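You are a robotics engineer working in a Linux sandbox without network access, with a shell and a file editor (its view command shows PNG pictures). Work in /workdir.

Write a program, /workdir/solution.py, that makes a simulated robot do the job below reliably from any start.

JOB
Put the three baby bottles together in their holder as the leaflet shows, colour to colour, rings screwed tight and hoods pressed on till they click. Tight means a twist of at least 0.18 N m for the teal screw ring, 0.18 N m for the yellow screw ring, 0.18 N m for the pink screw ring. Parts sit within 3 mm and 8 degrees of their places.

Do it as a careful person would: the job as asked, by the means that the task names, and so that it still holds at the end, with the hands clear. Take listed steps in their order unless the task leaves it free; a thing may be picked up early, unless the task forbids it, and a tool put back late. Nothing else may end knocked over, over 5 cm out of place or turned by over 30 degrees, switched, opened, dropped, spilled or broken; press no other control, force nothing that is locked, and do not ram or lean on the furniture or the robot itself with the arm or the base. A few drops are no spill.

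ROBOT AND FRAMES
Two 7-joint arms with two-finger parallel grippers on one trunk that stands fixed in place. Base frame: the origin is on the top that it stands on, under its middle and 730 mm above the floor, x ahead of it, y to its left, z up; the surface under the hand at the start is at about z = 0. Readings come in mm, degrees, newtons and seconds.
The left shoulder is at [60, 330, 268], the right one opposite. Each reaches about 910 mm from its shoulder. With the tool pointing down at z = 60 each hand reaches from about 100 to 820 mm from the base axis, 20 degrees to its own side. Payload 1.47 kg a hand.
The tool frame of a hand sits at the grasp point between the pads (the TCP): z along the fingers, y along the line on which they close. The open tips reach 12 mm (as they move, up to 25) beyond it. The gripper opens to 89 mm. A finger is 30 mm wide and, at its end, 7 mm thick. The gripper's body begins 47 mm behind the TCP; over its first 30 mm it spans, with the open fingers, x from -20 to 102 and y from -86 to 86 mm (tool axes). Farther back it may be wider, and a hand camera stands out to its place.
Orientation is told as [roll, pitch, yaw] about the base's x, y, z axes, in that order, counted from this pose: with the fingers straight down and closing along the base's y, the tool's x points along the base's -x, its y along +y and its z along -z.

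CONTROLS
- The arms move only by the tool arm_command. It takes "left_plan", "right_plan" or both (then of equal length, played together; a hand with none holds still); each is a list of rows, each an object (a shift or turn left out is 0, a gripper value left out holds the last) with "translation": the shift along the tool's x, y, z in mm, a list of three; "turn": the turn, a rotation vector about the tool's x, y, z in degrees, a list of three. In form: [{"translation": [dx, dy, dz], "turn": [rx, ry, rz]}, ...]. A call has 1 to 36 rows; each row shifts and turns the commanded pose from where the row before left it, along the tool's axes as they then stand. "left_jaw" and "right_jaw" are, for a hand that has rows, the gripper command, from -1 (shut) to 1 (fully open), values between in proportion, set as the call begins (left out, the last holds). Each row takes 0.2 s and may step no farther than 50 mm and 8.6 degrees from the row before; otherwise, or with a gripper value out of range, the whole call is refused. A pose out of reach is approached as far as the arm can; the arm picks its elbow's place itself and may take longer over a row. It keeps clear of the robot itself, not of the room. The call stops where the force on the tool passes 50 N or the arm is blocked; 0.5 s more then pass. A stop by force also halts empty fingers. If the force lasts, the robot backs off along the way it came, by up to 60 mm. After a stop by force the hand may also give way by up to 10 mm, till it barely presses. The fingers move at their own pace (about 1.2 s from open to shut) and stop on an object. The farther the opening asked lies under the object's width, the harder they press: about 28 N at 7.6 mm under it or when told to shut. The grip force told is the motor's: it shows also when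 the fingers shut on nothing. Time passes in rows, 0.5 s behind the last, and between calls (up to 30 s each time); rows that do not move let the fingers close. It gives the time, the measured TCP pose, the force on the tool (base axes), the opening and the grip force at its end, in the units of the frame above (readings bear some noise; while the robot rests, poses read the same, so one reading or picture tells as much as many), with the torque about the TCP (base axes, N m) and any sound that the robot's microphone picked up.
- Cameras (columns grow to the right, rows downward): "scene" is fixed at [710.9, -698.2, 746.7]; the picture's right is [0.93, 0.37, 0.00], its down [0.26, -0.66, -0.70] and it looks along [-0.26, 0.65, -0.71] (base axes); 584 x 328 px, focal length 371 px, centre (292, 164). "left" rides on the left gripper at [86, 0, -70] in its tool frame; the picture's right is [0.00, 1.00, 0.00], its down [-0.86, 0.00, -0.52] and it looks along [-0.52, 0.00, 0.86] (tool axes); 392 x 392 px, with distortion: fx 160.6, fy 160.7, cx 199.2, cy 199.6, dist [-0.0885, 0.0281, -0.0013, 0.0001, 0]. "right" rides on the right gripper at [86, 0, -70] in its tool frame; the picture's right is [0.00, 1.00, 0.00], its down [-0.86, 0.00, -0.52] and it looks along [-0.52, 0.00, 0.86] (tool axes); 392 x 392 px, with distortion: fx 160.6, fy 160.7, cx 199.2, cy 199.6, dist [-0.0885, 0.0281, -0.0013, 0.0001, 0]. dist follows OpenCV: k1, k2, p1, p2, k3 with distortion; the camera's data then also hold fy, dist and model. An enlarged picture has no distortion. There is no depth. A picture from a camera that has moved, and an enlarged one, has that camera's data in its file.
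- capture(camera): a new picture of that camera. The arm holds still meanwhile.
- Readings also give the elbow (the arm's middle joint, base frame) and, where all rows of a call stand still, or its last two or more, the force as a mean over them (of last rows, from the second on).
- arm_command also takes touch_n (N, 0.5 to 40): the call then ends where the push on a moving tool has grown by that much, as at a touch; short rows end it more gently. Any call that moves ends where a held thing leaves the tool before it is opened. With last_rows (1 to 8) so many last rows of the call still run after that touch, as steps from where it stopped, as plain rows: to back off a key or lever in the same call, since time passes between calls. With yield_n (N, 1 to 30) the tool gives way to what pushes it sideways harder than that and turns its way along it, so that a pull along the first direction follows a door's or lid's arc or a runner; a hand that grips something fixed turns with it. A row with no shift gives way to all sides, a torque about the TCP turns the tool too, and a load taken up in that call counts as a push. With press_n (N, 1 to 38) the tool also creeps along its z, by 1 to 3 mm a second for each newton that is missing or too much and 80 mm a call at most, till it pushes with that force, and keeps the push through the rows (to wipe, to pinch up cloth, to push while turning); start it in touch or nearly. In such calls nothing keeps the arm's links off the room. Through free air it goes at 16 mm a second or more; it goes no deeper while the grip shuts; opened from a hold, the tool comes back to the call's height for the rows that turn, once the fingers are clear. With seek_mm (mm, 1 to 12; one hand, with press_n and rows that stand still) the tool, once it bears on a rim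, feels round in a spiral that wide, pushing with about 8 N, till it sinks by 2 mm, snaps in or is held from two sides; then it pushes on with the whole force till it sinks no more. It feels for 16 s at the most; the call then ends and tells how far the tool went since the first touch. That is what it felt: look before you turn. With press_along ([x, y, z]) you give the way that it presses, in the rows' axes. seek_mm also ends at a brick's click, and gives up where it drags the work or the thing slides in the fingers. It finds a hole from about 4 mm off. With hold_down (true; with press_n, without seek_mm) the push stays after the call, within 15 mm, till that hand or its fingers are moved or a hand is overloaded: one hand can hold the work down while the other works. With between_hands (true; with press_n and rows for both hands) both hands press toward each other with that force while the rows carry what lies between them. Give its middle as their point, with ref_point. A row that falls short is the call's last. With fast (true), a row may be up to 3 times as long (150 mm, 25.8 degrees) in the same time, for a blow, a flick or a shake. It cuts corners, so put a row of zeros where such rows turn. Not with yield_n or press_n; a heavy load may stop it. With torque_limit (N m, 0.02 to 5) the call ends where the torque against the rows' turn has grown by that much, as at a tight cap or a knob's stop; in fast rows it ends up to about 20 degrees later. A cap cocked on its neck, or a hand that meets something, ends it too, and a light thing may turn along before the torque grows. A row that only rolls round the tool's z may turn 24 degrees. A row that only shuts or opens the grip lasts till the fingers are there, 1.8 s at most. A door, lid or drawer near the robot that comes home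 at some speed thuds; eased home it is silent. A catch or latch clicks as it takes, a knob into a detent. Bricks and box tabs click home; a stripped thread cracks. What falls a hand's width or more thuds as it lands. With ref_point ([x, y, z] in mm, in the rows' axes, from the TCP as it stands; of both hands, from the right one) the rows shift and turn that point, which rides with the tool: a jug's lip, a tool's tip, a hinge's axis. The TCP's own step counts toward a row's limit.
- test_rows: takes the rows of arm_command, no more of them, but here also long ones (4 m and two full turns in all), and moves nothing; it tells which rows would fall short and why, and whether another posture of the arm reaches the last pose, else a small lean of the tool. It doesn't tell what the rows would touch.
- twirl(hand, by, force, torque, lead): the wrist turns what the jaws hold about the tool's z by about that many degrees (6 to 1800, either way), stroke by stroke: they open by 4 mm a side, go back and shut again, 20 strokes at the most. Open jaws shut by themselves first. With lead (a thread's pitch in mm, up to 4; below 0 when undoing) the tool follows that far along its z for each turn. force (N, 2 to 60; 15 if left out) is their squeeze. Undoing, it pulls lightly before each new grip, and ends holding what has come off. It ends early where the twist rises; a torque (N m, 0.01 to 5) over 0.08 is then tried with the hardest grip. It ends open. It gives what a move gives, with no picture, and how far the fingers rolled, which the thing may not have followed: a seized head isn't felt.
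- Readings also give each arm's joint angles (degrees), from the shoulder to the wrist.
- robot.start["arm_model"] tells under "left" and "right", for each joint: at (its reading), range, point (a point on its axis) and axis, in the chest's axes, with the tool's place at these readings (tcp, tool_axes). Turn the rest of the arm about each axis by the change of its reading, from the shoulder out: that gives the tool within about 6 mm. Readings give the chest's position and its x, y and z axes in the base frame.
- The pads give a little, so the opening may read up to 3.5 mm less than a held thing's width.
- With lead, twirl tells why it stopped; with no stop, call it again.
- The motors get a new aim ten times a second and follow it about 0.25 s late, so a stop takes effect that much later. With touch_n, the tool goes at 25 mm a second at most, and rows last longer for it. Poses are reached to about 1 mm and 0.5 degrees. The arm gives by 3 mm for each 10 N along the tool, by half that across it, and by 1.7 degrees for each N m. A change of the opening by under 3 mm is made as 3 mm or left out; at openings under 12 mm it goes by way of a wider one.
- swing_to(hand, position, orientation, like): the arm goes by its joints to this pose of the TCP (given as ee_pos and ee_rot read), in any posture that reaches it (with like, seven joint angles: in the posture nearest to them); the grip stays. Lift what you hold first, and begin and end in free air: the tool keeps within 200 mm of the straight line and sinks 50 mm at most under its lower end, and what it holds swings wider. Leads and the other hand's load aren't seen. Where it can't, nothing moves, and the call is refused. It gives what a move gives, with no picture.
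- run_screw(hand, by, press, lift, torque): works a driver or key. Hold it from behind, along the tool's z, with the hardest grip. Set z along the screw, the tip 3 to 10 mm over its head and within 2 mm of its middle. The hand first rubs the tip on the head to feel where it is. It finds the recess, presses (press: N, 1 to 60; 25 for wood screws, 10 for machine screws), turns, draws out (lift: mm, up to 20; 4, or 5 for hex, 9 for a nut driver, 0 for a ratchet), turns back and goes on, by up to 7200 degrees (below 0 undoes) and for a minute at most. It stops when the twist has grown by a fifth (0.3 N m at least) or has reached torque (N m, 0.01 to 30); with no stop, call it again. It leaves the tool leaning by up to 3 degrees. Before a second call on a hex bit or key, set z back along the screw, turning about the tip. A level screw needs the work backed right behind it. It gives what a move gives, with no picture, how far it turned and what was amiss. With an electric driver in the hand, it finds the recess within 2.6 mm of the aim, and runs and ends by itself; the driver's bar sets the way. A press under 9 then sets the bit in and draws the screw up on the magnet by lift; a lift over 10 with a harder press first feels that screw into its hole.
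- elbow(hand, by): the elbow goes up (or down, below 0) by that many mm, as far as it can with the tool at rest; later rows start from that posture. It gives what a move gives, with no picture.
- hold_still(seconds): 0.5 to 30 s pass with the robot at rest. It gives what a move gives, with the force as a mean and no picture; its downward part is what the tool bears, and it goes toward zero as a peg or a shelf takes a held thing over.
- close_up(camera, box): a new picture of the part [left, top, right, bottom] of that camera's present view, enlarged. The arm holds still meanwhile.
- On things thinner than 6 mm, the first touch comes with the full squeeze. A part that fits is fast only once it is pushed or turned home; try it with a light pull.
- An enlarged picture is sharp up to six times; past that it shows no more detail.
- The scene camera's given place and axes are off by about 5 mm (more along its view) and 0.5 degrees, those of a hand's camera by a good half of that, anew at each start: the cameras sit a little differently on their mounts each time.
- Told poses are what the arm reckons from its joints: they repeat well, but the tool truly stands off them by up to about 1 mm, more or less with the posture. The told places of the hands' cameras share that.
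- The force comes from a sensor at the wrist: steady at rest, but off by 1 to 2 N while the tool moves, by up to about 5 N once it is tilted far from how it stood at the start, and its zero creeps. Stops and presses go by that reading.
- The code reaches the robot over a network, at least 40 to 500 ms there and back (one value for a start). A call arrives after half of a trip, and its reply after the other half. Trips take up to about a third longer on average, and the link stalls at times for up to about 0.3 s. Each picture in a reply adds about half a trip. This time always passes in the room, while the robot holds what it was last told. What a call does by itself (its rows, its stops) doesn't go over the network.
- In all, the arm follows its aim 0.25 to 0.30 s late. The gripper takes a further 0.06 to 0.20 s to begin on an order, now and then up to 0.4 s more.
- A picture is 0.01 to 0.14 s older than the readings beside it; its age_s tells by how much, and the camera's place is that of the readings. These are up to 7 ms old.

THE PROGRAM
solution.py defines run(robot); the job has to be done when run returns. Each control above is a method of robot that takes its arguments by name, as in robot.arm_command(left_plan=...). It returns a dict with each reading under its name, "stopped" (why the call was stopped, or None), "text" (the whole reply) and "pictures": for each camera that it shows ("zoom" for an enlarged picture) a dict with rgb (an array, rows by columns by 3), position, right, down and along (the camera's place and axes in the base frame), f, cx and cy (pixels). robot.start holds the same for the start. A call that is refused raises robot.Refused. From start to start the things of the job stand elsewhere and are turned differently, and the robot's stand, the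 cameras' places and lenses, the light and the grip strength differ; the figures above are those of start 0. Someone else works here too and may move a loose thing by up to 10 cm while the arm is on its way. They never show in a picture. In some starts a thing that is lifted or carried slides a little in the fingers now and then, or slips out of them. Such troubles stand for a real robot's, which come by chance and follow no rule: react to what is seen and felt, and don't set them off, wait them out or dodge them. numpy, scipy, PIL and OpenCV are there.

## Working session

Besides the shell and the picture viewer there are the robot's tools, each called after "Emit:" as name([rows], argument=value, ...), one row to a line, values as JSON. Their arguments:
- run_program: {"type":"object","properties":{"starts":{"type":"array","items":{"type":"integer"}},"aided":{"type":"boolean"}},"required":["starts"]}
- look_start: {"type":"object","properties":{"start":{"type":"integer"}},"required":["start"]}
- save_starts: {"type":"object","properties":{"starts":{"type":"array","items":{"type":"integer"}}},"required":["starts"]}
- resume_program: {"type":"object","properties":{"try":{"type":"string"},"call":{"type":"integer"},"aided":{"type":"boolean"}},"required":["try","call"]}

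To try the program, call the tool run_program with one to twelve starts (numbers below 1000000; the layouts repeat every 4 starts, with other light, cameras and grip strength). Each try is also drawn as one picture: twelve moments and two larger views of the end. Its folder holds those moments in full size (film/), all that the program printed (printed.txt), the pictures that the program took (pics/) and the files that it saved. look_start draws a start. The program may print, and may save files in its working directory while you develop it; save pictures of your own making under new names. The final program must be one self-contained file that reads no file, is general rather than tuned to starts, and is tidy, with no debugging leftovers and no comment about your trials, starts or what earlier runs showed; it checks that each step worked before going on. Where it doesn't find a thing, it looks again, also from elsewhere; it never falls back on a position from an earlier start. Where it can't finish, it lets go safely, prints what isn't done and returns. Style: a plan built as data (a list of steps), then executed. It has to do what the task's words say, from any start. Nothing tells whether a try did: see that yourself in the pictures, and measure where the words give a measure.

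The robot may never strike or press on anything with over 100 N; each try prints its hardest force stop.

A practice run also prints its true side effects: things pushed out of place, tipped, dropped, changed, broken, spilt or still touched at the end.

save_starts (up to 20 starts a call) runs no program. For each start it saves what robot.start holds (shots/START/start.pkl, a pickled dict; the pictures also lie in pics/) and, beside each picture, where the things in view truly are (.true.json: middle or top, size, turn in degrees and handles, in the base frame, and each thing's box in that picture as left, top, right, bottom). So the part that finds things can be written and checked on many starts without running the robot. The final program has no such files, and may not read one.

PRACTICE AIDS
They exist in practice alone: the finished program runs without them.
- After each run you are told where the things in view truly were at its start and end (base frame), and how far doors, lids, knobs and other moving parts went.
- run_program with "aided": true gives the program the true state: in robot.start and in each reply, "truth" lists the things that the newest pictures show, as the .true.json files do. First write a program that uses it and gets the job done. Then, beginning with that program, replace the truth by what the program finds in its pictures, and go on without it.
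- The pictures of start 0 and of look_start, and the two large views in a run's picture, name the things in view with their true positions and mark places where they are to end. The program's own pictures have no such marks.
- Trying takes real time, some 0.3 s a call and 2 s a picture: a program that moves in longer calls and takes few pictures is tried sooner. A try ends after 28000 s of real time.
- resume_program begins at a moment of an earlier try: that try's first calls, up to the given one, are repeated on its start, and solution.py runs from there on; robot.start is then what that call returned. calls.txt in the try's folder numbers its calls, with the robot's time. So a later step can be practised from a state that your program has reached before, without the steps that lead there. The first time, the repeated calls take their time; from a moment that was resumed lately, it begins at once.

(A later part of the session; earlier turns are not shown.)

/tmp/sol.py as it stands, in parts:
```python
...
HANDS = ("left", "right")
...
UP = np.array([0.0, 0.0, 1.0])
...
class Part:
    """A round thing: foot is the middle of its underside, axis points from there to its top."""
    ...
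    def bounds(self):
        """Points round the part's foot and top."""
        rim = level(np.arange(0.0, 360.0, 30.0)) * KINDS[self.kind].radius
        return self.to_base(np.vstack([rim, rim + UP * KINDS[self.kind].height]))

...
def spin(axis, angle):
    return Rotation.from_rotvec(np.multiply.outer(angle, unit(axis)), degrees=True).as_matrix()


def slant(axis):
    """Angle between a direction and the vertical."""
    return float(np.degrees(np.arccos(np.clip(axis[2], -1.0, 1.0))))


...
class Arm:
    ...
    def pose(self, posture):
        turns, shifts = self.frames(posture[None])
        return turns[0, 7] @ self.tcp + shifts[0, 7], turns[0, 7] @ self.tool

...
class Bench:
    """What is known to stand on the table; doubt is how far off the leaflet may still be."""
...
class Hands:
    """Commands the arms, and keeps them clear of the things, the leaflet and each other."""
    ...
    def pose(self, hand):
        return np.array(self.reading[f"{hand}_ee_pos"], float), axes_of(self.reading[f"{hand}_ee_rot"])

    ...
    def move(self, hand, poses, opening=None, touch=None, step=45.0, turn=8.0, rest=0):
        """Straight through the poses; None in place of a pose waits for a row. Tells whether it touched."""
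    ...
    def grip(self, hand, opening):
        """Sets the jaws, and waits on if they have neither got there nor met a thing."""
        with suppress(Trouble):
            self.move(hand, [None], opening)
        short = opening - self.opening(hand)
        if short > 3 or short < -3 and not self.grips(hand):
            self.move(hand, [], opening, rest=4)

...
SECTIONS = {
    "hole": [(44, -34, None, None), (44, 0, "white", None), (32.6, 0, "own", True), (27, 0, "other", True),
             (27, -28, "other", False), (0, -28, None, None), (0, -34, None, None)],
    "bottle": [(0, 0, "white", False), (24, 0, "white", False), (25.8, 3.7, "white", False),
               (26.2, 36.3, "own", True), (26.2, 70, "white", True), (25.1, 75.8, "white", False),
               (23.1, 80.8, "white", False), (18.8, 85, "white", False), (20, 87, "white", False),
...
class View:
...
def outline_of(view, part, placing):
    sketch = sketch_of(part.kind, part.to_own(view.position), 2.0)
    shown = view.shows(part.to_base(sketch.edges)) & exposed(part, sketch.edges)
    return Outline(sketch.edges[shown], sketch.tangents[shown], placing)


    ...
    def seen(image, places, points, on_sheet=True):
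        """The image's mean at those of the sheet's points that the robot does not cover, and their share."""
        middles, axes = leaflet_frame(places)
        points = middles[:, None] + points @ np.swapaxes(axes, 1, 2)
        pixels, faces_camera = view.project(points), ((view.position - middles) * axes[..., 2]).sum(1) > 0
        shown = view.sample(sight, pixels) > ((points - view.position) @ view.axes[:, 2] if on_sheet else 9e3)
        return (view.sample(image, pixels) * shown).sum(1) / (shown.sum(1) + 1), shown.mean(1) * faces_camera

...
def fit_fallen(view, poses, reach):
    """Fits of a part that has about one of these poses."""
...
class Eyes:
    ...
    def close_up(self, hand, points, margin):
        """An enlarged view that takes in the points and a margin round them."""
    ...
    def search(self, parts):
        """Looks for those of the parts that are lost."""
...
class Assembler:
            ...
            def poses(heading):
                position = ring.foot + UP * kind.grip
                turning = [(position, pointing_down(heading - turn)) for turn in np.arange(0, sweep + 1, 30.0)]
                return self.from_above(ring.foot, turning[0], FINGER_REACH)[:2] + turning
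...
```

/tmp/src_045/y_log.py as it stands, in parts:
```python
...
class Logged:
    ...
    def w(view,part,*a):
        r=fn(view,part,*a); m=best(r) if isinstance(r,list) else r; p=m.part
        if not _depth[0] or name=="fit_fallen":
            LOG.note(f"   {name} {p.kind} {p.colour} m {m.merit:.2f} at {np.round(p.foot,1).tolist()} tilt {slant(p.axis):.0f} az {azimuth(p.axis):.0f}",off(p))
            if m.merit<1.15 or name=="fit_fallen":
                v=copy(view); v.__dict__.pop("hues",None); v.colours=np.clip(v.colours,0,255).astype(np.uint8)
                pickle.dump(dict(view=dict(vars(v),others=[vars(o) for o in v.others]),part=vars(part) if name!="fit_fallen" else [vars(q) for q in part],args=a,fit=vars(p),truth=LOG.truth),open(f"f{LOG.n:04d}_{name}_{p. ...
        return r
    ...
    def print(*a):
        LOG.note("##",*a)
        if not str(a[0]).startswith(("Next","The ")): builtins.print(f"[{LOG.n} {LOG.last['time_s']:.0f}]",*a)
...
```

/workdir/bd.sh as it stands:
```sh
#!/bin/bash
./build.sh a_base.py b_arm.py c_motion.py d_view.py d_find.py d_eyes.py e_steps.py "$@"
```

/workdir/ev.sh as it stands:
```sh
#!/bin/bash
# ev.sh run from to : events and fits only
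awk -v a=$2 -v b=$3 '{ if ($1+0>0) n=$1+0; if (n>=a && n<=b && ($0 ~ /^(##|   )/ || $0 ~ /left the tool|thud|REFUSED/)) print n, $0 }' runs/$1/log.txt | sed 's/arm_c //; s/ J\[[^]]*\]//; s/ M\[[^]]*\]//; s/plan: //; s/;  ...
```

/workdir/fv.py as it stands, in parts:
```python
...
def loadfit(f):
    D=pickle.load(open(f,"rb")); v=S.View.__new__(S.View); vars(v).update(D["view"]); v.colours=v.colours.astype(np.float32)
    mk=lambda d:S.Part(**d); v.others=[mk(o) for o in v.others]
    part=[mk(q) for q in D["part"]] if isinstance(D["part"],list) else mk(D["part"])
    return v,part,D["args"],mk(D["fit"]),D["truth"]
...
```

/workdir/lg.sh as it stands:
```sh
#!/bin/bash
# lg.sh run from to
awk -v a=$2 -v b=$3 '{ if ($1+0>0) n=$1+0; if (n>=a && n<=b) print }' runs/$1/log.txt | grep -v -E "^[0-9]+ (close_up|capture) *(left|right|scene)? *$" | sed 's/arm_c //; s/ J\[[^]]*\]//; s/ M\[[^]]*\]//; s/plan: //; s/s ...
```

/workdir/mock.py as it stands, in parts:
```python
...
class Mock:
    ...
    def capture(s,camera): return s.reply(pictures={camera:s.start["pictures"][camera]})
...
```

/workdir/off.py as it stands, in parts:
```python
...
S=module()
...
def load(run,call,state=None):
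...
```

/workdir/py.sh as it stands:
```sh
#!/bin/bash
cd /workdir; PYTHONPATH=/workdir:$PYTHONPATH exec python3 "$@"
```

```bash
cd /workdir; ./ev.sh 047_start115 450 660 170
```

```text
452 resting hood teal m 2.34 at [547.0, 342.6, 9.2] tilt 0 az -16 
455 resting hood teal m 1.89 at [547.3, 342.9, 9.0] tilt 0 az -18 
458 held hood teal m 2.24 at [546.8, 342.2, 86.3] tilt 1 az 52 
460 460 [700] l swing p[441.8,47.0,222.7] r[-0.8,0.5,-133.2] F[-3.7,-4.9,-0.3] w41.6 g0.0 want [40,1,3,116,-1,63,89] stopped (left hand): the held thing left the tool
460 ## Trouble: the left hand stopped: stopped (left hand): the held thing left the tool.
467 resting bottle teal m 1.82 at [442.6, 42.5, 15.0] tilt 0 az -143 
467 resting bottle yellow m 2.04 at [444.2, 129.9, 15.0] tilt 0 az 157 
467 resting bottle pink m 1.90 at [445.0, 214.0, 15.0] tilt 0 az -132 
470 seated hood teal m 0.62 at [445.5, 44.7, 112.2] tilt 1 az 157 
474 scan for 1 found 1 ['hood teal [603.0, 125.0, 33.0] tilt 0 m 1.01']
477 fallen hood teal m 1.65 at [599.0, 124.9, 57.0] tilt 180 az -96 
477 fallen hood teal m 2.09 at [592.6, 138.8, 22.9] tilt 28 az -67 
479 resting hood teal m 0.90 at [595.8, 139.2, 22.6] tilt 26 az -76 
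479 scan for 1 found 1 ['hood teal [601.0, 125.0, 33.0] tilt 0 m 0.95']
481 fallen hood teal m 1.64 at [600.4, 123.3, 9.0] tilt 0 az -25 
481 fallen hood teal m 1.90 at [603.5, 116.1, 17.3] tilt 18 az 119 
483 resting hood teal m 1.11 at [601.2, 117.6, 17.2] tilt 18 az 113 
483 ## Next: set the teal hood on.
485 resting hood teal m 2.08 at [599.6, 116.5, 16.2] tilt 14 az 96 
488 resting hood teal m 0.80 at [597.9, 123.1, 14.3] tilt 6 az 82 
488 ## Trouble: the teal hood is not where it was.
492 scan for 1 found 1 ['hood teal [595.0, 125.0, 36.0] tilt 90 m 0.79']
494 fallen hood teal m 1.57 at [598.6, 124.8, 57.1] tilt 180 az -111 
496 resting hood teal m 1.66 at [599.0, 124.9, 57.1] tilt 180 az -98 
496 ## Next: set the teal hood on.
498 resting hood teal m 1.71 at [598.5, 124.9, 57.1] tilt 180 az -67 
503 held hood teal m 0.57 at [602.5, 133.8, 96.9] tilt 160 az -105 
504 504 [782] l swing p[594.9,110.0,80.3] r[0.3,55.0,-104.7] F[1.1,0.4,0.4] w40.8 g0.2 want [58,44,-26,79,-33,84,121] stopped (left hand): the held thing left the tool
504 ## Trouble: the left hand stopped: stopped (left hand): the held thing left the tool.
510 scan for 1 found 1 ['hood teal [605.0, 120.0, 36.0] tilt 90 m 0.79']
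512 fallen hood teal m 1.58 at [606.3, 119.9, 57.0] tilt 180 az -90 
512 fallen hood teal m 2.00 at [606.5, 134.5, 22.6] tilt 27 az -91 
514 resting hood teal m 1.00 at [606.9, 133.5, 22.0] tilt 26 az -91 
514 ## Next: set the teal hood on.
516 resting hood teal m 1.73 at [603.1, 130.7, 20.6] tilt 20 az -75 
519 resting hood teal m 0.70 at [611.3, 127.1, 20.8] tilt 17 az -76 
519 ## Trouble: the teal hood is not where it was.
523 scan for 1 found 1 ['hood teal [605.0, 119.0, 33.0] tilt 180 m 0.86']
525 fallen hood teal m 1.56 at [606.3, 120.0, 57.0] tilt 180 az -88 
525 fallen hood teal m 1.93 at [592.0, 123.3, 21.9] tilt 27 az -11 
527 resting hood teal m 0.97 at [592.3, 122.4, 21.4] tilt 26 az -10 
527 scan for 1 found 1 ['hood teal [607.0, 120.0, 36.0] tilt 90 m 0.77']
529 fallen hood teal m 1.52 at [606.1, 119.5, 57.1] tilt 180 az -108 
529 fallen hood teal m 1.93 at [609.4, 133.8, 22.2] tilt 27 az -101 
531 resting hood teal m 1.08 at [608.3, 133.9, 21.7] tilt 26 az -96 
531 ## Next: set the teal hood on.
533 resting hood teal m 2.09 at [606.6, 134.1, 21.2] tilt 25 az -88 
536 resting hood teal m 0.85 at [606.2, 120.8, 20.3] tilt 21 az -55 
536 ## Trouble: the teal hood is not where it was.
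540 scan for 1 found 1 ['hood teal [605.0, 120.0, 36.0] tilt 90 m 0.81']
542 fallen hood teal m 1.62 at [607.0, 119.9, 57.1] tilt 180 az -80 
542 fallen hood teal m 1.99 at [607.4, 134.4, 22.8] tilt 27 az -92 
544 resting hood teal m 0.98 at [607.6, 134.1, 22.3] tilt 26 az -92 
544 scan for 1 found 1 ['hood teal [605.0, 120.0, 36.0] tilt 90 m 0.74']
546 fallen hood teal m 1.63 at [608.9, 118.0, 9.0] tilt 0 az -42 
546 fallen hood teal m 2.05 at [610.5, 105.7, 22.3] tilt 27 az 105 
548 resting hood teal m 0.98 at [610.9, 106.6, 22.1] tilt 26 az 105 
552 scan for 1 found 1 ['hood teal [608.0, 124.0, 36.0] tilt 90 m 0.97']
554 fallen hood teal m 1.62 at [606.7, 119.8, 57.0] tilt 180 az 125 
554 fallen hood teal m 2.05 at [606.4, 104.4, 22.2] tilt 28 az 90 
556 resting hood teal m 1.00 at [607.9, 105.5, 22.1] tilt 27 az 94 
560 scan for 1 found 1 ['hood teal [605.0, 118.0, 33.0] tilt 180 m 0.97']
563 fallen hood teal m 1.61 at [609.8, 120.4, 9.0] tilt 0 az 65 
563 fallen hood teal m 2.04 at [617.3, 120.7, 17.4] tilt 18 az -172 
565 resting hood teal m 1.43 at [613.0, 126.7, 15.5] tilt 16 az -140 
565 ## Next: set the teal hood on.
567 resting hood teal m 1.54 at [613.9, 125.0, 16.5] tilt 15 az -140 
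570 resting hood teal m 1.09 at [610.4, 124.1, 12.9] tilt 12 az -127 
574 held hood teal m 1.40 at [613.3, 126.7, 48.1] tilt 11 az -128 
576 resting ring teal m 1.37 at [442.7, 41.7, 99.5] tilt 0 az -166 
578 held hood teal m 1.43 at [441.9, 42.3, 175.4] tilt 1 az 51 
580 ## Trouble: the teal hood met something over the teal ring.
582 ## Next: set the teal hood on.
583 held hood teal m 1.27 at [444.4, 41.8, 209.2] tilt 1 az -148 
585 resting ring teal m 1.42 at [442.3, 42.0, 99.5] tilt 0 az -28 
587 held hood teal m 1.57 at [442.8, 40.8, 175.1] tilt 1 az 130 
589 ## Trouble: the teal hood met something over the teal ring.
591 ## Next: set the teal hood on.
592 held hood teal m 1.19 at [439.1, 45.1, 212.7] tilt 0 az -2 
594 resting ring teal m 1.50 at [442.5, 41.9, 99.5] tilt 0 az 172 
596 held hood teal m 1.23 at [442.1, 41.7, 176.3] tilt 0 az 63 
598 ## Trouble: the teal hood met something over the teal ring.
600 ## Next: set the teal hood on.
601 held hood teal m 1.17 at [443.9, 43.9, 223.2] tilt 0 az 148 
610 fallen hood teal m 1.95 at [391.2, -135.0, 56.9] tilt 180 az -174 
610 ## Next: set the teal hood on.
612 resting hood teal m 1.89 at [391.4, -135.2, 56.8] tilt 180 az -170 
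617 held hood teal m 1.90 at [392.4, -136.0, 132.9] tilt 179 az 122 
628 fallen hood teal m 2.20 at [574.1, -39.5, 34.6] tilt 90 az 91 
628 ## Next: set the teal hood on.
630 resting hood teal m 1.72 at [574.7, -38.1, 34.3] tilt 87 az 91 
635 held hood teal m 1.88 at [575.7, -39.5, 112.7] tilt 90 az 91 
645 fallen hood teal m 2.66 at [413.2, 385.0, 9.0] tilt 0 az 81 
645 ## Next: set the teal hood on.
647 resting hood teal m 2.55 at [413.0, 384.8, 9.1] tilt 0 az 87 
650 resting hood teal m 1.77 at [412.7, 384.7, 9.0] tilt 0 az 86 
653 held hood teal m 2.11 at [413.9, 385.0, 48.0] tilt 0 az 157 
656 resting ring teal m 1.42 at [442.2, 42.8, 99.4] tilt 0 az -83 
658 held hood teal m 1.83 at [443.2, 41.4, 174.3] tilt 1 az -97 
```

```bash
cd /workdir; awk '$2>440 && $2<580 {printf "%s:%s:%s ", $1, $2, substr($4,1,2)}' runs/046_start115/calls.txt | fold -w 220; echo; ls runs/046_start115/pics | head -5; ls runs/046_start115/pics | wc -l; grep -n "tighten the yellow" -A45 runs/047_start111/log.txt | sed 's/arm_c //; s/ J\[[^]]*\]//; s/plan: //' | cut -c1-170
```

```text
315:442.1:ar 316:443.6:ar 317:445.0:ar 318:448.9:ar 319:450.5:ar 320:451.7:ar 321:455.6:ar 322:457.8:ar 323:459.3:ar 324:463.1:ar 325:464.1:ar 326:465.3:ar 327:469.2:ar 328:470.6:ar 329:472.0:ar 330:475.9:ar 331:476.9:ar
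 332:478.1:ar 333:481.9:ar 334:483.4:ar 335:484.8:ar 336:488.6:ar 337:489.5:ar 338:490.7:ar 339:491.8:ar 340:491.8:cl 341:495.2:sw 342:496.2:ar 343:500.3:ar 344:501.7:ar 345:503.0:sw 346:503.1:cl 347:504.4:ar 348:506.8:a
r 349:508.2:ar 350:509.5:ar 351:510.7:ar 352:511.9:ar 353:513.4:sw 354:514.6:ar 355:517.0:ar 356:520.0:sw 357:521.1:sw 358:521.2:cl 359:522.5:ar 360:525.5:ar 361:525.6:cl 362:527.2:ar 363:528.4:ar 364:528.5:cl 365:531.1:
sw 366:531.2:cl 367:532.6:ar 368:532.6:cl 369:533.7:ar 370:534.9:ar 371:537.2:ar 372:538.4:ar 373:539.2:ar 374:541.7:sw 375:543.2:sw 376:543.3:cl 377:545.9:sw 378:547.8:sw 379:547.8:cl 380:550.8:sw 381:552.8:sw 382:552.9
:cl 383:558.3:sw 384:559.8:sw 385:559.9:cl 386:562.0:ar 387:565.0:ar 388:565.0:cl 389:566.8:ar 390:567.8:ar 391:567.9:cl 392:569.5:sw 393:569.6:cl 394:570.8:ar 395:570.9:cl 396:572.0:ar 397:574.8:ar 398:575.6:ar 399:577.
7:ar 400:578.9:ar 401:579.7:ar 402:579.8:cl 
000_left.json
000_left.png
000_right.json
000_right.png
000_scene.json
262
482:## Next: tighten the yellow ring.
483-360 [567] l swing  p[402.2,127.9,198.4] r[-0.3,-52.1,-1.0] F[-0.3,1.1,0.1] M[-0.09,-0.03,-0.12] w64.0 g0.0  
484-361 [568] l {jaw: 70,2} p[407.3,127.5,154.0] r[-0.3,-52.1,-1.0] F[0.1,1.0,0.5] M[-0.1,0.05,-0.1] w69.9 g0.1  
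485-362 [572] l {touch_n: 8,10} p[432.5,127.3,74.4] r[-0.3,-52.1,-1.0] F[-0.4,1.1,0.2] M[-0.09,-0.02,-0.12] w69.9 g0.0  
486-363 [574] l {jaw: 40,1} p[432.6,128.2,74.4] r[-0.1,-52.1,-1.0] F[-0.2,3.2,1.0] M[-0.04,-0.07,-0.07] w50.8 g26.6  
487-364 [575] r swing  p[487.9,126.1,207.7] r[0.4,-3.1,-169.4] F[0.2,0.9,0.4] M[-0.12,0.01,0.03] w59.6 g0.0  
488-365 close_up right 
489-   fit_resting ring yellow m 1.88 at [442.3, 127.8, 99.5] tilt 0 az 23 
490-366 [576] r {jaw: 60,2} p[441.9,128.0,182.4] r[0.2,-2.9,-169.4] F[0.3,0.2,0.0] M[-0.01,0.03,0.01] w59.6 g0.1  
491-367 [579] r {touch_n: 6,5} p[442.5,127.5,137.4] r[0.2,-3.0,-169.4] F[0.2,0.0,-0.2] M[0.02,0.01,0.0] w59.6 g0.1  
492-368 [580] r {jaw: 34,1} p[442.5,127.6,137.4] r[0.2,-3.0,-169.4] F[0.1,0.3,0.2] M[0.0,0.01,0.01] w46.0 g27.8  
493-369 [582] r {3} p[442.4,127.6,137.4] r[0.2,-3.0,-174.8] F[0.4,0.2,0.2] M[-0.02,-0.01,0.3] w46.0 g28.0  
494-370 [583] r {jaw: 60,1} p[442.4,127.5,137.3] r[0.2,-3.0,-175.3] F[0.2,0.2,0.1] M[-0.02,0.0,0.01] w60.1 g0.0  
495-371 [584] r {3} p[487.2,126.1,207.1] r[0.0,-2.9,-169.5] F[0.4,-0.1,0.0] M[0.03,0.05,0.0] w60.1 g0.1  
496-372 [586] r swing  p[563.4,-142.8,333.8] r[1.6,1.4,165.8] F[0.5,-0.3,0.2] M[0.03,0.06,0.01] w60.1 g0.1  
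497-373 [587] l {jaw: 70,1} p[432.3,128.3,74.4] r[-0.3,-52.1,-1.0] F[-0.3,1.0,0.1] M[-0.09,-0.03,-0.1] w69.9 g0.1  
498-374 [589] l {9} p[401.7,128.5,198.3] r[-0.2,-52.1,-1.0] F[-0.2,0.9,-0.2] M[-0.07,-0.05,-0.1] w69.9 g0.1  
499-## The yellow ring took a twist of 0.30 N m.
500-## Next: set the pink ring on.
501-375 [593] l swing  p[420.9,465.4,169.9] r[0.0,0.0,134.8] F[-0.1,0.9,0.3] M[-0.13,-0.04,0.01] w69.9 g0.2  
502-376 [594] l swing  p[419.9,465.1,104.2] r[0.1,0.0,134.8] F[-0.4,0.9,-0.3] M[-0.13,-0.06,0.01] w69.5 g0.1  
503-377 close_up left 
504-   fit_resting ring pink m 2.42 at [457.2, 428.6, 9.2] tilt 0 az -88 
505-378 [595] l {jaw: 64,2} p[457.4,428.7,104.1] r[0.1,0.0,134.8] F[0.1,1.2,-0.1] M[-0.16,0.02,-0.01] w64.0 g0.1  
506-379 [598] l {touch_n: 5,6} p[456.8,428.3,45.9] r[0.1,0.0,134.8] F[-0.1,0.9,0.0] M[-0.13,-0.01,0.01] w63.6 g0.0  
507-380 close_up left 
508-   fit_resting ring pink m 2.10 at [457.9, 428.2, 8.9] tilt 0 az -109 
509-381 [600] l {1} p[457.9,427.9,46.1] r[0.0,0.1,134.8] F[-0.1,1.2,0.0] M[-0.16,0.0,0.01] w64.0 g0.1  
510-382 [601] l {jaw: 37,1} p[458.5,428.7,46.3] r[0.0,0.1,134.8] F[0.0,1.3,0.0] M[-0.17,-0.02,0.01] w45.6 g21.9  
511-383 [602] l {2} p[458.0,428.5,124.3] r[0.1,0.1,134.8] F[0.1,1.2,-0.2] M[-0.18,0.01,0.01] w45.6 g22.5  
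512-384 close_up left 
513-   fit_held ring pink m 2.23 at [457.2, 428.4, 86.5] tilt 0 az -18 
514-385 [604] l swing  p[444.4,264.8,213.3] r[-0.2,0.2,90.0] F[-0.2,1.2,-0.3] M[-0.17,-0.02,0.0] w45.6 g22.7  
515-386 close_up left 
516-   fit_resting nipple pink m 1.95 at [444.1, 213.4, 114.5] tilt 0 az 49 
517-387 [606] l {2} p[444.8,212.5,214.0] r[-0.2,0.3,90.0] F[-0.4,1.1,-0.2] M[-0.18,-0.04,0.01] w45.6 g22.8  
518-388 close_up left 
519-   fit_held ring pink m 2.16 at [443.9, 212.7, 175.8] tilt 0 az 132 
520-389 [607] l {1} p[444.5,212.9,213.7] r[-0.2,0.0,90.0] F[0.0,1.3,-0.2] M[-0.18,-0.01,0.01] w45.6 g22.9  
521-390 [610] l {touch_n: 5,6} p[445.3,212.9,159.0] r[-0.2,0.0,90.0] F[0.1,1.2,-0.4] M[-0.17,0.03,0.01] w45.6 g22.3  
522-391 [612] l {touch_n: 3,7} p[445.3,212.9,143.7] r[-0.2,0.0,90.0] F[-0.3,1.4,0.4] M[-0.15,0.01,0.01] w45.6 g21.9 stopped in row 7 (left hand): the force on the tool ch
523-392 [613] l {jaw: 64,1} p[445.3,212.9,143.6] r[-0.2,0.0,90.0] F[-0.1,1.1,-0.2] M[-0.16,-0.01,0.01] w64.0 g0.0  
524-393 [614] l {1} p[444.9,212.7,176.2] r[-0.2,0.0,90.0] F[-0.1,1.2,-0.4] M[-0.17,-0.01,0.01] w64.0 g0.0  
525-394 close_up left 
526-   fit_seated ring pink m 2.08 at [445.2, 213.3, 105.4] tilt 0 az -93 
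527-## Next: screw the pink ring down.
```

```bash
cd /workdir; cat > src/z_tw.py <<'E'
def run(robot):
    H = Hands(robot, Bench())
    def show(tag):
        r = H.reading
        print(tag, *(f"{h[0]} p{r[h+'_ee_pos']} r{r[h+'_ee_rot']} F{r[h+'_wrist_force']} M{r[h+'_moment']} w{r[h+'_grip_width']} g{r[h+'_grasp_force']}" for h in HANDS), r.get("heard"), sep=" | ")
    show("begin")
    hand = max(HANDS, key=lambda h: H.pose(h)[0][2])
    top, first = H.aim[hand]
    H.grip(hand, 34); show("grip")
    H.move(hand, [(top, spin(UP, -6) @ first)], rest=2); show("6")
    H.move(hand, [], rest=3); show("rest")
    H.move(hand, [], rest=3); show("rest")
    robot.capture(camera=hand); robot.close_up(camera="scene", box=[220, 100, 360, 200])
    H.grip(hand, 60); show("open")
    H.move(hand, [(top, first)], rest=2); show("back")
    H.grip(hand, 34); show("grip")
    for a in (2, 4, 6):
        H.move(hand, [(top, spin(UP, -a) @ first)], rest=2); show(str(a))
    H.grip(hand, 60); show("open")
E
./bd.sh z_tw.py; cat fv.py | head -40; ls runs/047_start115/*.pkl | grep -v "/s0" | xargs -n1 basename | tr '\n' ' '
```

```text
"""fv.py: load a saved fit; draw overlays"""
from off import *
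import cv2
def loadfit(f):
    D=pickle.load(open(f,"rb")); v=S.View.__new__(S.View); vars(v).update(D["view"]); v.colours=v.colours.astype(np.float32)
    mk=lambda d:S.Part(**d); v.others=[mk(o) for o in v.others]
    part=[mk(q) for q in D["part"]] if isinstance(D["part"],list) else mk(D["part"])
    return v,part,D["args"],mk(D["fit"]),D["truth"]
def draw(v,parts,size=420):
    im=np.clip(v.colours,0,255).astype(np.uint8); k=size/im.shape[1]; im=cv2.resize(im,None,fx=k,fy=k,interpolation=cv2.INTER_CUBIC)
    for p,c in zip(parts,[(0,255,0),(255,0,0),(255,255,255)]):
        pts,_,_=S.outline_of(v,p,None)
        for x,y in v.project(p.to_base(pts))*k: cv2.circle(im,(int(x),int(y)),0,c,-1)
    return im
def sheet(ims,cols,out="/tmp/m.png"):
    h=max(i.shape[0] for i in ims); w=max(i.shape[1] for i in ims); W=np.zeros((h*((len(ims)+cols-1)//cols),w*cols,3),np.uint8)
    for k,i in enumerate(ims): W[k//cols*h:k//cols*h+i.shape[0],k%cols*w:k%cols*w+i.shape[1]]=i
    cv2.imwrite(out,W[...,::-1])
if __name__=="__main__":
    ims=[]
    for f in sys.argv[1:]:
        v,_,_,fit,_=loadfit(f); ims.append(draw(v,[fit],340))
    sheet(ims,3)
f0107_fit_fallen_vent.pkl f0197_fit_resting_nipple.pkl f0470_fit_seated_hood.pkl f0477_fit_fallen_hood.pkl f0479_fit_resting_hood.pkl f0481_fit_fallen_hood.pkl f0483_fit_resting_hood.pkl f0488_fit_resting_hood.pkl f0494_fit_fallen_hood.pkl f0503_fit_held_hood.pkl f0512_fit_fallen_hood.pkl f0514_fit_resting_hood.pkl f0519_fit_resting_hood.pkl f0525_fit_fallen_hood.pkl f0527_fit_resting_hood.pkl f0529_fit_fallen_hood.pkl f0531_fit_resting_hood.pkl f0536_fit_resting_hood.pkl f0542_fit_fallen_hood.pkl f0544_fit_resting_hood.pkl f0546_fit_fallen_hood.pkl f0548_fit_resting_hood.pkl f0554_fit_fallen_hood.pkl f0556_fit_resting_hood.pkl f0563_fit_fallen_hood.pkl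 f0570_fit_resting_hood.pkl f0610_fit_fallen_hood.pkl f0628_fit_fallen_hood.pkl f0645_fit_fallen_hood.pkl start.pkl 
```

Emit:
resume_program(try="046_start115", call=348)

```text
start 115: the program ran to its end; ended at 521 s after 13 calls; force stops 0; side effects: wb bottle yellow is still touched; picture: runs/048_start115/film.png
truly, at the start (base frame, mm): bottle holder middle [443.0, 129.0, 26.0], turned 89.0 degrees; teal vented bottle middle [383.0, -170.0, 57.0], turned 89.0 degrees; vent tube middle [494.0, -87.0, 43.0], turned 89.0 degrees; bottle nipple middle [371.0, 345.0, 29.0], turned 89.0 degrees; yellow vented bottle middle [382.0, -255.0, 57.0], turned 89.0 degrees; vent tube middle [493.0, -172.0, 43.0], turned 89.0 degrees; bottle nipple middle [373.0, 430.0, 29.0], turned 89.0 degrees; pink vented bottle middle [384.0, -85.0, 57.0], turned 89.0 degrees; vent tube middle [492.0, -257.0, 43.0], turned 89.0 degrees; bottle nipple middle [374.0, 515.0, 29.0], turned 89.0 degrees; teal screw ring middle [459.0, 514.0, 20.0], turned -1.0 degrees; teal bottle hood middle [546.0, 343.0, 33.0], turned -1.0 degrees; yellow screw ring middle [456.0, 344.0, 20.0], turned -1.0 degrees; yellow bottle hood middle [548.0, 428.0, 33.0], turned -1.0 degrees; pink screw ring middle [458.0, 429.0, 20.0], turned -1.0 degrees; pink bottle hood middle [549.0, 513.0, 33.0], turned -1.0 degrees
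truly, at the end (base frame, mm): bottle holder middle [444.0, 130.0, 26.0], turned 89.0 degrees; teal vented bottle middle [441.0, 43.0, 63.0], turned 82.0 degrees; vent tube middle [442.0, 43.0, 85.0], turned 70.0 degrees; bottle nipple middle [441.0, 44.0, 135.0], turned 63.0 degrees; yellow vented bottle middle [444.0, 130.0, 63.0], turned -120.0 degrees; bottle nipple middle [444.0, 130.0, 135.0], turned 166.0 degrees; pink vented bottle middle [445.0, 215.0, 63.0], turned 180.0 degrees; vent tube middle [445.0, 215.0, 85.0], turned -121.0 degrees; bottle nipple middle [445.0, 215.0, 135.0], turned 17.0 degrees; teal screw ring middle [441.0, 43.0, 111.0], turned -105.0 degrees; teal bottle hood middle [546.0, 343.0, 33.0], turned -1.0 degrees; yellow screw ring middle [444.0, 130.0, 111.0], turned 119.0 degrees; yellow bottle hood middle [548.0, 428.0, 33.0], turned -1.0 degrees; pink screw ring middle [458.0, 429.0, 20.0], turned -1.0 degrees; pink bottle hood middle [549.0, 513.0, 33.0], turned -1.0 degrees; grey project board middle [483.0, 129.0, 23.0], turned 89.0 degrees
3.8, 130.8, 73.9] r[0.1, -52.2, -1.1] F[0.8, 1.5, -0.9] M[-0.18, -0.04, -0.17] w52.1 g28.0 | r p[443.5, 130.5, 136.7] r[-0.1, -3.1, -169.0] F[-0.1, 0.0, -0.2] M[0.0, -0.01, 0.01] w60.5 g0.0 | None
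grip | l p[433.8, 130.8, 73.9] r[0.1, -52.2, -1.1] F[1.0, 1.9, -0.8] M[-0.19, -0.02, -0.18] w52.1 g28.0 | r p[443.6, 130.5, 137.0] r[-0.1, -3.1, -169.0] F[-0.1, -0.2, 0.5] M[-0.02, 0.0, 0.01] w45.9 g28.3 | None
6 | l p[433.0, 130.6, 73.8] r[0.1, -52.2, -2.4] F[0.1, 3.0, -1.0] M[-0.23, -0.06, -0.92] w52.1 g27.8 | r p[443.2, 130.1, 137.0] r[0.0, -3.1, -173.7] F[0.4, -1.1, 0.1] M[0.0, -0.04, 0.76] w46.7 g27.4 | None
rest | l p[433.2, 130.6, 73.8] r[0.0, -52.2, -2.3] F[0.1, 2.8, -1.0] M[-0.24, -0.06, -0.92] w52.1 g27.8 | r p[443.4, 130.2, 137.0] r[0.0, -3.1, -173.8] F[0.6, -1.0, -0.1] M[-0.01, -0.03, 0.76] w46.7 g27.6 | None
rest | l p[433.2, 130.6, 73.8] r[0.0, -52.2, -2.3] F[0.1, 2.7, -1.0] M[-0.21, -0.05, -0.87] w52.1 g27.6 | r p[443.4, 130.2, 137.0] r[0.0, -3.1, -173.8] F[0.5, -0.8, -0.2] M[-0.04, -0.05, 0.69] w46.7 g28.0 | None
open | l p[433.8, 130.6, 73.8] r[0.1, -52.3, -1.1] F[1.3, 1.7, -1.2] M[-0.18, -0.05, -0.16] w52.1 g28.4 | r p[443.3, 130.1, 136.9] r[0.0, -3.1, -174.8] F[-0.2, 0.1, 0.0] M[0.0, -0.02, 0.01] w59.7 g0.0 | None
back | l p[433.6, 130.6, 73.8] r[0.1, -52.2, -1.1] F[1.3, 1.7, -1.0] M[-0.18, -0.05, -0.16] w52.1 g28.2 | r p[443.5, 130.8, 137.1] r[0.0, -3.0, -168.9] F[-0.2, -0.2, 0.0] M[0.04, -0.03, 0.01] w59.7 g0.0 | None
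grip | l p[433.6, 130.7, 73.8] r[0.1, -52.2, -1.0] F[1.1, 2.1, -0.9] M[-0.2, -0.04, -0.16] w52.1 g27.4 | r p[443.3, 130.6, 137.1] r[0.0, -3.1, -168.9] F[-0.2, -0.7, 0.3] M[-0.01, -0.02, 0.01] w45.9 g28.4 | None
2 | l p[433.3, 130.6, 73.8] r[0.0, -52.2, -2.0] F[1.3, 3.4, -1.1] M[-0.27, -0.04, -0.83] w52.1 g28.2 | r p[443.0, 130.4, 137.1] r[0.0, -3.1, -170.0] F[-0.5, -1.6, 0.2] M[0.04, 0.01, 0.69] w45.9 g27.1 | None
4 | l p[433.1, 130.5, 73.7] r[0.0, -52.2, -2.5] F[0.3, 3.0, -1.2] M[-0.26, -0.07, -1.03] w52.1 g27.8 | r p[443.1, 130.1, 137.1] r[0.0, -3.1, -171.7] F[0.3, -1.3, -0.2] M[0.02, -0.04, 0.88] w46.4 g28.1 | None
6 | l p[433.3, 130.4, 73.8] r[0.0, -52.2, -2.3] F[0.3, 2.6, -1.0] M[-0.25, -0.06, -0.92] w52.1 g28.2 | r p[443.1, 130.1, 137.1] r[0.0, -3.1, -173.6] F[0.4, -1.0, -0.1] M[0.05, 0.01, 0.76] w46.4 g27.8 | None
open | l p[433.8, 130.7, 73.7] r[0.1, -52.3, -1.1] F[1.1, 1.7, -1.1] M[-0.17, -0.05, -0.16] w52.1 g27.9 | r p[443.8, 130.8, 137.1] r[0.0, -3.1, -175.1] F[-0.1, -0.2, -0.2] M[0.05, -0.01, 0.01] w59.7 g0.1 | None
```

```bash
cd /workdir; cat > /tmp/tw.py <<'E'
import glob,re
for f in sorted(glob.glob("/workdir/runs/04[57]_*/log.txt")):
    L=open(f).read().split("\n"); out=[]
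    for i,l in enumerate(L):
        if l.startswith("## Next: tighten"):
            seq=[]; on=False
            for m in L[i+1:]:
                if m.startswith("##"): break
                g=re.search(r"r\[[^,]*,[^,]*,([^\]]*)\].*M\[[^,]*,[^,]*,([^\]]*)\] w([\d.]+)",m)
                if not g: continue
                if "jaw: 34" in m: on=True; y0=float(g[1]); seq.append(f"(w{g[3]})"); continue
                if "jaw: 60" in m: on=False
                if on: seq.append(f"{float(g[2]):.2f}@{(y0-float(g[1]))%360:.1f}"+(f"w{g[3]}" if float(g[2])>.26 else ""))
            out.append(" ".join(seq))
    print(f.split("/")[3], " | ".join(out))
E
python3 /tmp/tw.py
```

```text
045_start100 (w45.9) 0.18@5.5 0.26@11.6 0.28@17.3w45.9 | (w45.9) 0.21@5.9 0.28@11.6w45.9 | (w45.9) 0.26@5.4 0.33@11.2w45.9
045_start101 (w46.0) 0.24@5.6 0.33@11.6w46.0 | (w46.0) 0.26@5.6 0.31@11.4w46.0 | (w47.2) 0.29@5.3w47.2 0.35@11.1w47.2
045_start102 (w46.1) 0.22@5.5 0.30@11.5w46.1 | (w46.8) 0.28@5.7w46.8 0.31@11.5w46.8 | (w46.3) 0.33@5.2w46.3
045_start103 (w46.1) 0.19@5.5 0.27@11.5w46.1 0.33@17.4w46.1 | (w46.1) 0.22@5.6 0.26@11.3 0.33@17.4w46.1 | (w47.3) 0.28@5.5w47.3 0.32@11.5w47.3
045_start104 (w46.4) 0.27@5.4w46.4 0.23@11.6 0.31@17.6w46.0 | (w46.4) 0.23@5.9 0.29@11.6w46.4 | (w46.0) 0.25@5.6 0.29@11.4w46.0
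045_start105 (w45.9) 0.23@5.7 0.26@11.3 0.29@17.6w45.9 | (w46.5) 0.28@5.8w46.5 | (w47.3) 0.28@5.5w47.3 0.34@11.2w47.3
045_start106 (w46.5) 0.23@5.7 0.32@11.6w46.5 | (w46.8) 0.26@5.1 0.32@11.0w46.8 | (w47.1) 0.23@5.4 0.29@11.5w47.1
045_start107 (w46.0) 0.26@5.3 0.32@11.3w46.0 | (w46.4) 0.20@5.3 0.27@11.3w46.4 | (w47.2) 0.19@5.5 0.24@11.2 0.33@17.2w47.2
045_start108 (w46.0) 0.28@5.4w46.0 | (w46.4) 0.19@5.6 0.28@11.4w46.4 | (w47.2) 0.24@5.3 0.31@11.4w47.2
045_start109 (w46.1) 0.20@5.6 0.28@11.5w46.1 | (w46.1) 0.21@6.0 0.29@11.9w46.1 | (w47.4) 0.31@5.3w47.4
045_start51 (w46.1) 0.32@5.3w46.1 | (w47.4) 0.25@5.6 0.31@11.2w47.4 | (w47.4) 0.20@5.7 0.23@11.6 0.27@17.4w47.4
045_start53 (w45.9) 0.22@5.8 0.34@11.4w45.9 | (w46.5) 0.23@5.3 0.33@11.5w46.5 | (w47.1) 0.23@5.5 0.35@11.3w47.1
047_start111 (w46.8) 0.22@5.4 0.31@11.7w46.8 | (w46.0) 0.30@5.4w46.0 | (w47.2) 0.20@5.8 0.27@11.7w47.2 0.31@17.6w47.2
047_start115 (w46.7) 0.24@5.5 0.33@11.5w46.7 | (w45.9) 0.26@5.7 0.31@11.3w45.9 | (w46.7) 0.21@5.5 0.31@11.4w46.7
```

```bash
cd /workdir; ./bd.sh; R=runs/047_start115; ./py.sh fv.py $R/f0477_fit_fallen_hood.pkl $R/f0479_fit_resting_hood.pkl $R/f0494_fit_fallen_hood.pkl $R/f0503_fit_held_hood.pkl $R/f0563_fit_fallen_hood.pkl $R/f0610_fit_fallen_hood.pkl; head -20 off.py; ./lg.sh 047_start115 496 506 170; ./lg.sh 047_start115 458 462 170
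```

```text
"""offline planning harness: load(run, call) gives an Assembler in the saved state"""
import sys,os,re,glob,json,pickle,time,numpy as np,importlib.util
def module():
    src="\n".join(open(f"/workdir/src/{f}.py").read() for f in "a_base b_arm c_motion d_view d_find d_eyes e_steps".split())
    open("/tmp/sol.py","w").write(src)
    spec=importlib.util.spec_from_file_location("sol","/tmp/sol.py"); S=importlib.util.module_from_spec(spec); sys.modules["sol"]=S; spec.loader.exec_module(S); return S
S=module()
class Kin:
    class Refused(Exception): pass
    def __init__(s,start):
        s.start=start; s.A={h:S.Arm(start,h) for h in S.HANDS}; s.q={h:np.array(start[h+"_joint angles"],float) for h in S.HANDS}; s.w={h:88.8 for h in S.HANDS}; s.log=[]
    def reply(s):
        r=dict(stopped=None,text="")
        for h in S.HANDS:
            p,R=s.A[h].pose(s.q[h]); r.update({h+"_ee_pos":p.tolist(),h+"_ee_rot":S.rpy_of(R).tolist(),h+"_joint angles":s.q[h].tolist(),h+"_grip_width":s.w[h]})
        return r
    def swing_to(s,hand,position,orientation,like):
        s.q[hand]=np.array(like); s.log.append((hand,np.round(like).tolist())); return s.reply()
def load(run,call,state=None):
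    d=f"/workdir/runs/{run}"; K=Kin(pickle.load(open(d+"/start.pkl","rb"))); A=S.Assembler(K)
   fit_resting hood teal m 1.66 at [599.0, 124.9, 57.1] tilt 180 az -98 
## Next: set the teal hood on.
497 [770] l swing  p[581.4,59.3,131.2] r[0.4,55.0,-104.6] F[0.9,0.0,0.7] w69.7 g0.0  
   fit_resting hood teal m 1.71 at [598.5, 124.9, 57.1] tilt 180 az -67 
499 [771] l {jaw: 70,2} p[594.1,109.9,130.5] r[0.2,54.9,-104.8] F[1.0,0.5,0.5] w69.7 g0.0  
500 [776] l {touch_n: 5,10} p[594.5,110.2,39.5] r[0.2,54.9,-104.8] F[1.0,0.6,0.6] w69.7 g0.0  
501 [778] l {jaw: 42,1} p[594.5,109.8,41.1] r[0.3,54.9,-104.7] F[0.2,0.6,3.1] w48.3 g20.3  
502 [779] l {1} p[594.5,110.1,81.3] r[0.2,55.1,-104.8] F[-0.3,1.1,3.4] w46.4 g12.2  
   fit_held hood teal m 0.57 at [602.5, 133.8, 96.9] tilt 160 az -105 
504 [782] l swing  p[594.9,110.0,80.3] r[0.3,55.0,-104.7] F[1.1,0.4,0.4] w40.8 g0.2
## Trouble: the left hand stopped: stopped (left hand): the held thing left the tool
505 [783] l {4} p[594.9,110.0,80.2] r[0.3,55.0,-104.7] F[1.1,0.4,0.4] w40.8 g0.1  
506 [784] l {jaw: 57,1} p[594.9,110.0,80.2] r[0.3,55.0,-104.7] F[1.0,0.4,0.4] w56.7 g0.1  
   fit_held hood teal m 2.24 at [546.8, 342.2, 86.3] tilt 1 az 52 
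459 [698] l swing  p[546.5,343.6,220.8] r[-0.1,0.0,-120.0] F[0.2,0.1,0.1] w48.3 g20.2  
460 [700] l swing  p[441.8,47.0,222.7] r[-0.8,0.5,-133.2] F[-3.7,-4.9,-0.3] w41.6 g0.0
## Trouble: the left hand stopped: stopped (left hand): the held thing left the tool
461 [701] l {4} p[447.9,54.5,223.4] r[-0.7,0.8,-132.3] F[0.1,0.2,0.0] w41.6 g0.0  
462 [702] l {jaw: 58,1} p[447.9,54.5,223.4] r[-0.7,0.8,-132.3] F[0.2,0.2,0.0] w57.5 g0.0  
```

View /tmp/m.png

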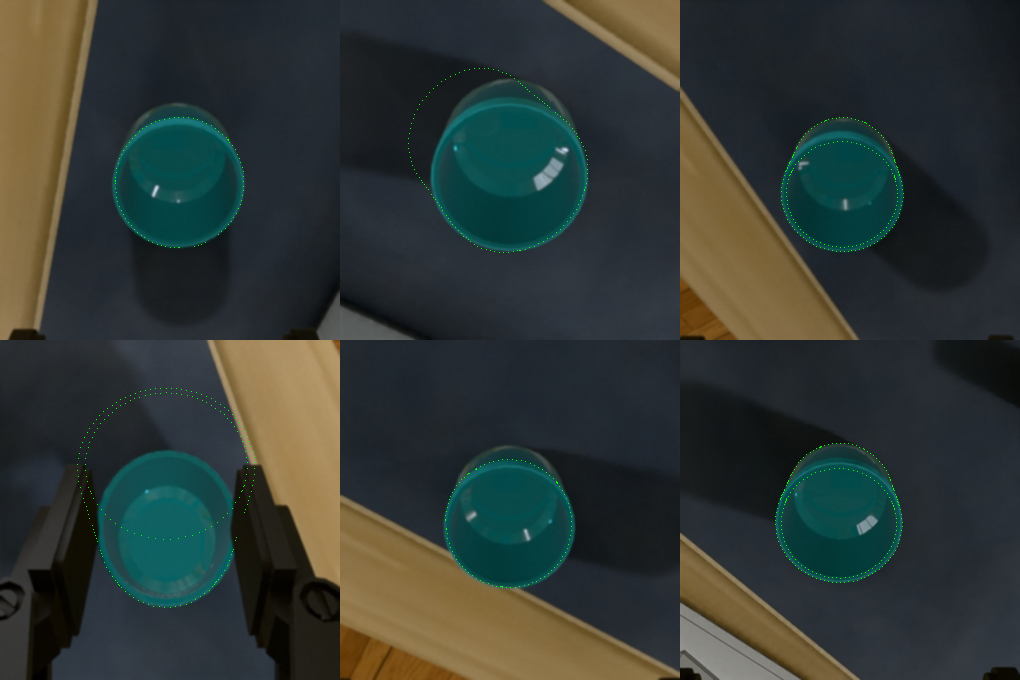

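```bash
cd /workdir; cat > src/z_tw.py <<'E'
def run(robot):
    H = Hands(robot, Bench())
    hand = max(HANDS, key=lambda h: H.pose(h)[0][2])
    top, first = H.aim[hand]
    H.grip(hand, 34)
    out = []
    for a in list(range(3, 46, 3)) + list(range(42, -7, -3)):
        H.move(hand, [(top, spin(UP, a) @ first)], rest=2)
        r = H.reading
        out.append(f"{a}:{r[hand+'_moment'][2]:.2f}" + (f"/{r['heard']}" if r.get("heard") else ""))
    print(" ".join(out))
    H.grip(hand, 60)
E
./bd.sh z_tw.py
```

```text
(no output)
```

Emit:
resume_program(try="046_start115", call=348)

```text
start 115: the program ran to its end; ended at 549 s after 34 calls; force stops 0; side effects: wb bottle yellow is still touched; picture: runs/049_start115/film.png
truly, at the start (base frame, mm): bottle holder middle [443.0, 129.0, 26.0], turned 89.0 degrees; teal vented bottle middle [383.0, -170.0, 57.0], turned 89.0 degrees; vent tube middle [494.0, -87.0, 43.0], turned 89.0 degrees; bottle nipple middle [371.0, 345.0, 29.0], turned 89.0 degrees; yellow vented bottle middle [382.0, -255.0, 57.0], turned 89.0 degrees; vent tube middle [493.0, -172.0, 43.0], turned 89.0 degrees; bottle nipple middle [373.0, 430.0, 29.0], turned 89.0 degrees; pink vented bottle middle [384.0, -85.0, 57.0], turned 89.0 degrees; vent tube middle [492.0, -257.0, 43.0], turned 89.0 degrees; bottle nipple middle [374.0, 515.0, 29.0], turned 89.0 degrees; teal screw ring middle [459.0, 514.0, 20.0], turned -1.0 degrees; teal bottle hood middle [546.0, 343.0, 33.0], turned -1.0 degrees; yellow screw ring middle [456.0, 344.0, 20.0], turned -1.0 degrees; yellow bottle hood middle [548.0, 428.0, 33.0], turned -1.0 degrees; pink screw ring middle [458.0, 429.0, 20.0], turned -1.0 degrees; pink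 bottle hood middle [549.0, 513.0, 33.0], turned -1.0 degrees
truly, at the end (base frame, mm): bottle holder middle [444.0, 129.0, 26.0], turned 89.0 degrees; teal vented bottle middle [441.0, 43.0, 63.0], turned 82.0 degrees; bottle nipple middle [441.0, 44.0, 135.0], turned 63.0 degrees; yellow vented bottle middle [444.0, 130.0, 63.0], turned -120.0 degrees; bottle nipple middle [444.0, 130.0, 135.0], turned 166.0 degrees; pink vented bottle middle [445.0, 215.0, 63.0], turned 180.0 degrees; vent tube middle [445.0, 215.0, 85.0], turned -121.0 degrees; bottle nipple middle [445.0, 215.0, 135.0], turned 17.0 degrees; teal screw ring middle [441.0, 43.0, 111.0], turned -105.0 degrees; teal bottle hood middle [546.0, 343.0, 33.0], turned -1.0 degrees; yellow screw ring middle [444.0, 130.0, 111.0], turned 119.0 degrees; yellow bottle hood middle [548.0, 428.0, 33.0], turned -1.0 degrees; pink screw ring middle [458.0, 429.0, 20.0], turned -1.0 degrees; pink bottle hood middle [549.0, 513.0, 33.0], turned -1.0 degrees; grey project board middle [483.0, 129.0, 23.0], turned 89.0 degrees; baby bottle leaflet middle [171.0, -24.0, 133.0], turned 94.0 degrees
3:-0.27 6:-0.31 9:-0.30 12:-0.27 15:-0.22 18:-0.20 21:-0.15 24:-0.11 27:-0.06 30:-0.04 33:-0.01 36:-0.02 39:-0.02 42:-0.02 45:-0.02 42:0.04 39:0.05 36:0.03 33:0.05 30:0.03 27:0.08 24:0.12 21:0.14 18:0.20 15:0.21 12:0.26 9:0.30 6:0.29 3:0.33 0:0.51 -3:0.89 -6:0.74
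```

```bash
cd /workdir; ./bd.sh; ls runs/*/f*_fit_fallen_*.pkl | sed -E 's/.*runs\/([0-9]+).*fallen_(.*)\.pkl/\1 \2/' | sort | uniq -c | awk '{printf "%s:%s:%s ", $2,$3,$1}'; echo; cat > /tmp/cnt.py <<'E'
from fv import *
n=0
for f in sorted(glob.glob("/workdir/runs/*/f*_fit_fallen_*.pkl")):
    try: D=pickle.load(open(f,"rb"))
    except Exception as e: print(f,e); continue
    n+=bool(D["truth"])
print(n)
E
./py.sh /tmp/cnt.py
```

```text
031:bottle:8 031:hole:1 031:nipple:4 031:ring:4 031:vent:2 032:bottle:2 032:hole:1 032:nipple:3 032:ring:1 032:vent:2 033:vent:1 034:bottle:15 034:hood:9 034:nipple:41 034:ring:4 034:vent:10 038:vent:2 039:bottle:20 039:hood:1 039:nipple:19 039:ring:59 039:vent:10 040:ring:2 041:bottle:54 041:hood:6 041:nipple:16 041:ring:16 041:vent:32 042:bottle:35 042:hood:27 042:nipple:113 042:ring:26 042:vent:29 043:bottle:4 044:nipple:17 045:bottle:5 045:nipple:1 045:vent:4 047:hood:13 047:vent:3 
593
```

```bash
cd /workdir; cat > fa.py <<'E'
"""fa.py k n: all candidate fits for the saved close-ups of fallen parts"""
from fv import *
from collections import Counter
NAMES={"vented bottle":"bottle","vent tube":"vent","bottle nipple":"nipple","screw ring":"ring","bottle hood":"hood"}
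if os.environ.get("LINED"): S.SECTIONS["hood"][1]=(26.8,0,"own",True)
k,n=int(sys.argv[1]),int(sys.argv[2]); seen=Counter(); jobs=[]
for f in sorted(glob.glob("/workdir/runs/*/f*_fit_fallen_*.pkl")):
    if "hole" in f or os.environ.get("LINED") and "hood" not in f: continue
    D=pickle.load(open(f,"rb")); p=D["part"][0]; mid=S.Part(**{a:b for a,b in D["fit"].items() if a in S.Part.__dataclass_fields__}).middle
    T=[t for t in D["truth"] or [] if any(a in t["name"] and b==p["kind"] for a,b in NAMES.items()) and (p["kind"] in("vent","nipple") or p["colour"] in t["name"])]
    if "047_start115" in f and "hood" in f and int(f.split("/f0")[1][:3])<611:
        c=int(f.split("/f0")[1][:3]); T=[dict(centre=[599,124.9,33] if c<500 else [606.4,119.9,33] if c<600 else [391.2,-135,33],tilt=180)]
    if not T: continue
    t=min(T,key=lambda t:np.linalg.norm(np.array(t["centre"])-mid))
    if np.linalg.norm(np.array(t["centre"])-mid)>35: continue
    key=(f.split("/")[3],p["kind"],tuple(np.round(np.array(t["centre"])/6)),round(t["tilt"]/10)); seen[key]+=1
    if seen[key]<=(2 if p["kind"]!="hood" else 9): jobs.append((f,t))
out=[]
for f,t in jobs[k::n]:
    try: v,poses,args,fit,_=loadfit(f)
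    except Exception as e: continue
    part=poses[0]; spot=np.mean([p.middle for p in poses],0); floors=sorted({round(float(np.min([p.bounds[:,2].min() for p in poses[i:i+1]]))) for i in range(len(poses))})
    z=t["centre"][2]; floors=[43.0] if z>62 and part.kind!="bottle" else [9.0,0.0] if min(floors)<3 and part.kind in("hood","bottle") else [9.0] if part.kind in ("hood","bottle") else [9.0,0.0]
    rows=[]
    for lean,fn in enumerate((S.any_way_up,S.leaning)):
        for m in S.fit_fallen(v,[q for fl in floors for q in fn(part,np.r_[spot[:2],fl])],24):
            rows.append((lean,m.merit,len(S.outline_of(v,m.part,None).points),S.slant(m.part.axis),float(np.linalg.norm(m.part.middle-t["centre"])),m.part.foot,m.part.axis))
    out.append((f,part.kind,t["tilt"],rows))
pickle.dump(out,open(f"/tmp/fa{os.environ.get('LINED','')}_{k}.pkl","wb")); print(len(jobs),len(out))
E
export OMP_NUM_THREADS=1 OPENBLAS_NUM_THREADS=1; time (./py.sh fa.py 0 2 & sleep 1; ./py.sh fa.py 1 2; wait)
```

```text
Still running in the background as job /tmp/bash_jobs.1000/33507380a8d9 (pid 13305).
```

```bash
ps aux | grep fa.py | head; cat /tmp/bash_jobs.1000/33507380a8d9/std*; ls /tmp/fa*.pkl
```

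```text
agent    13644  0.0  0.0   4320  2680 ?        S    19:22   0:00 grep fa.pyls: cannot access '/tmp/fa*.pkl': No such file or directory
```

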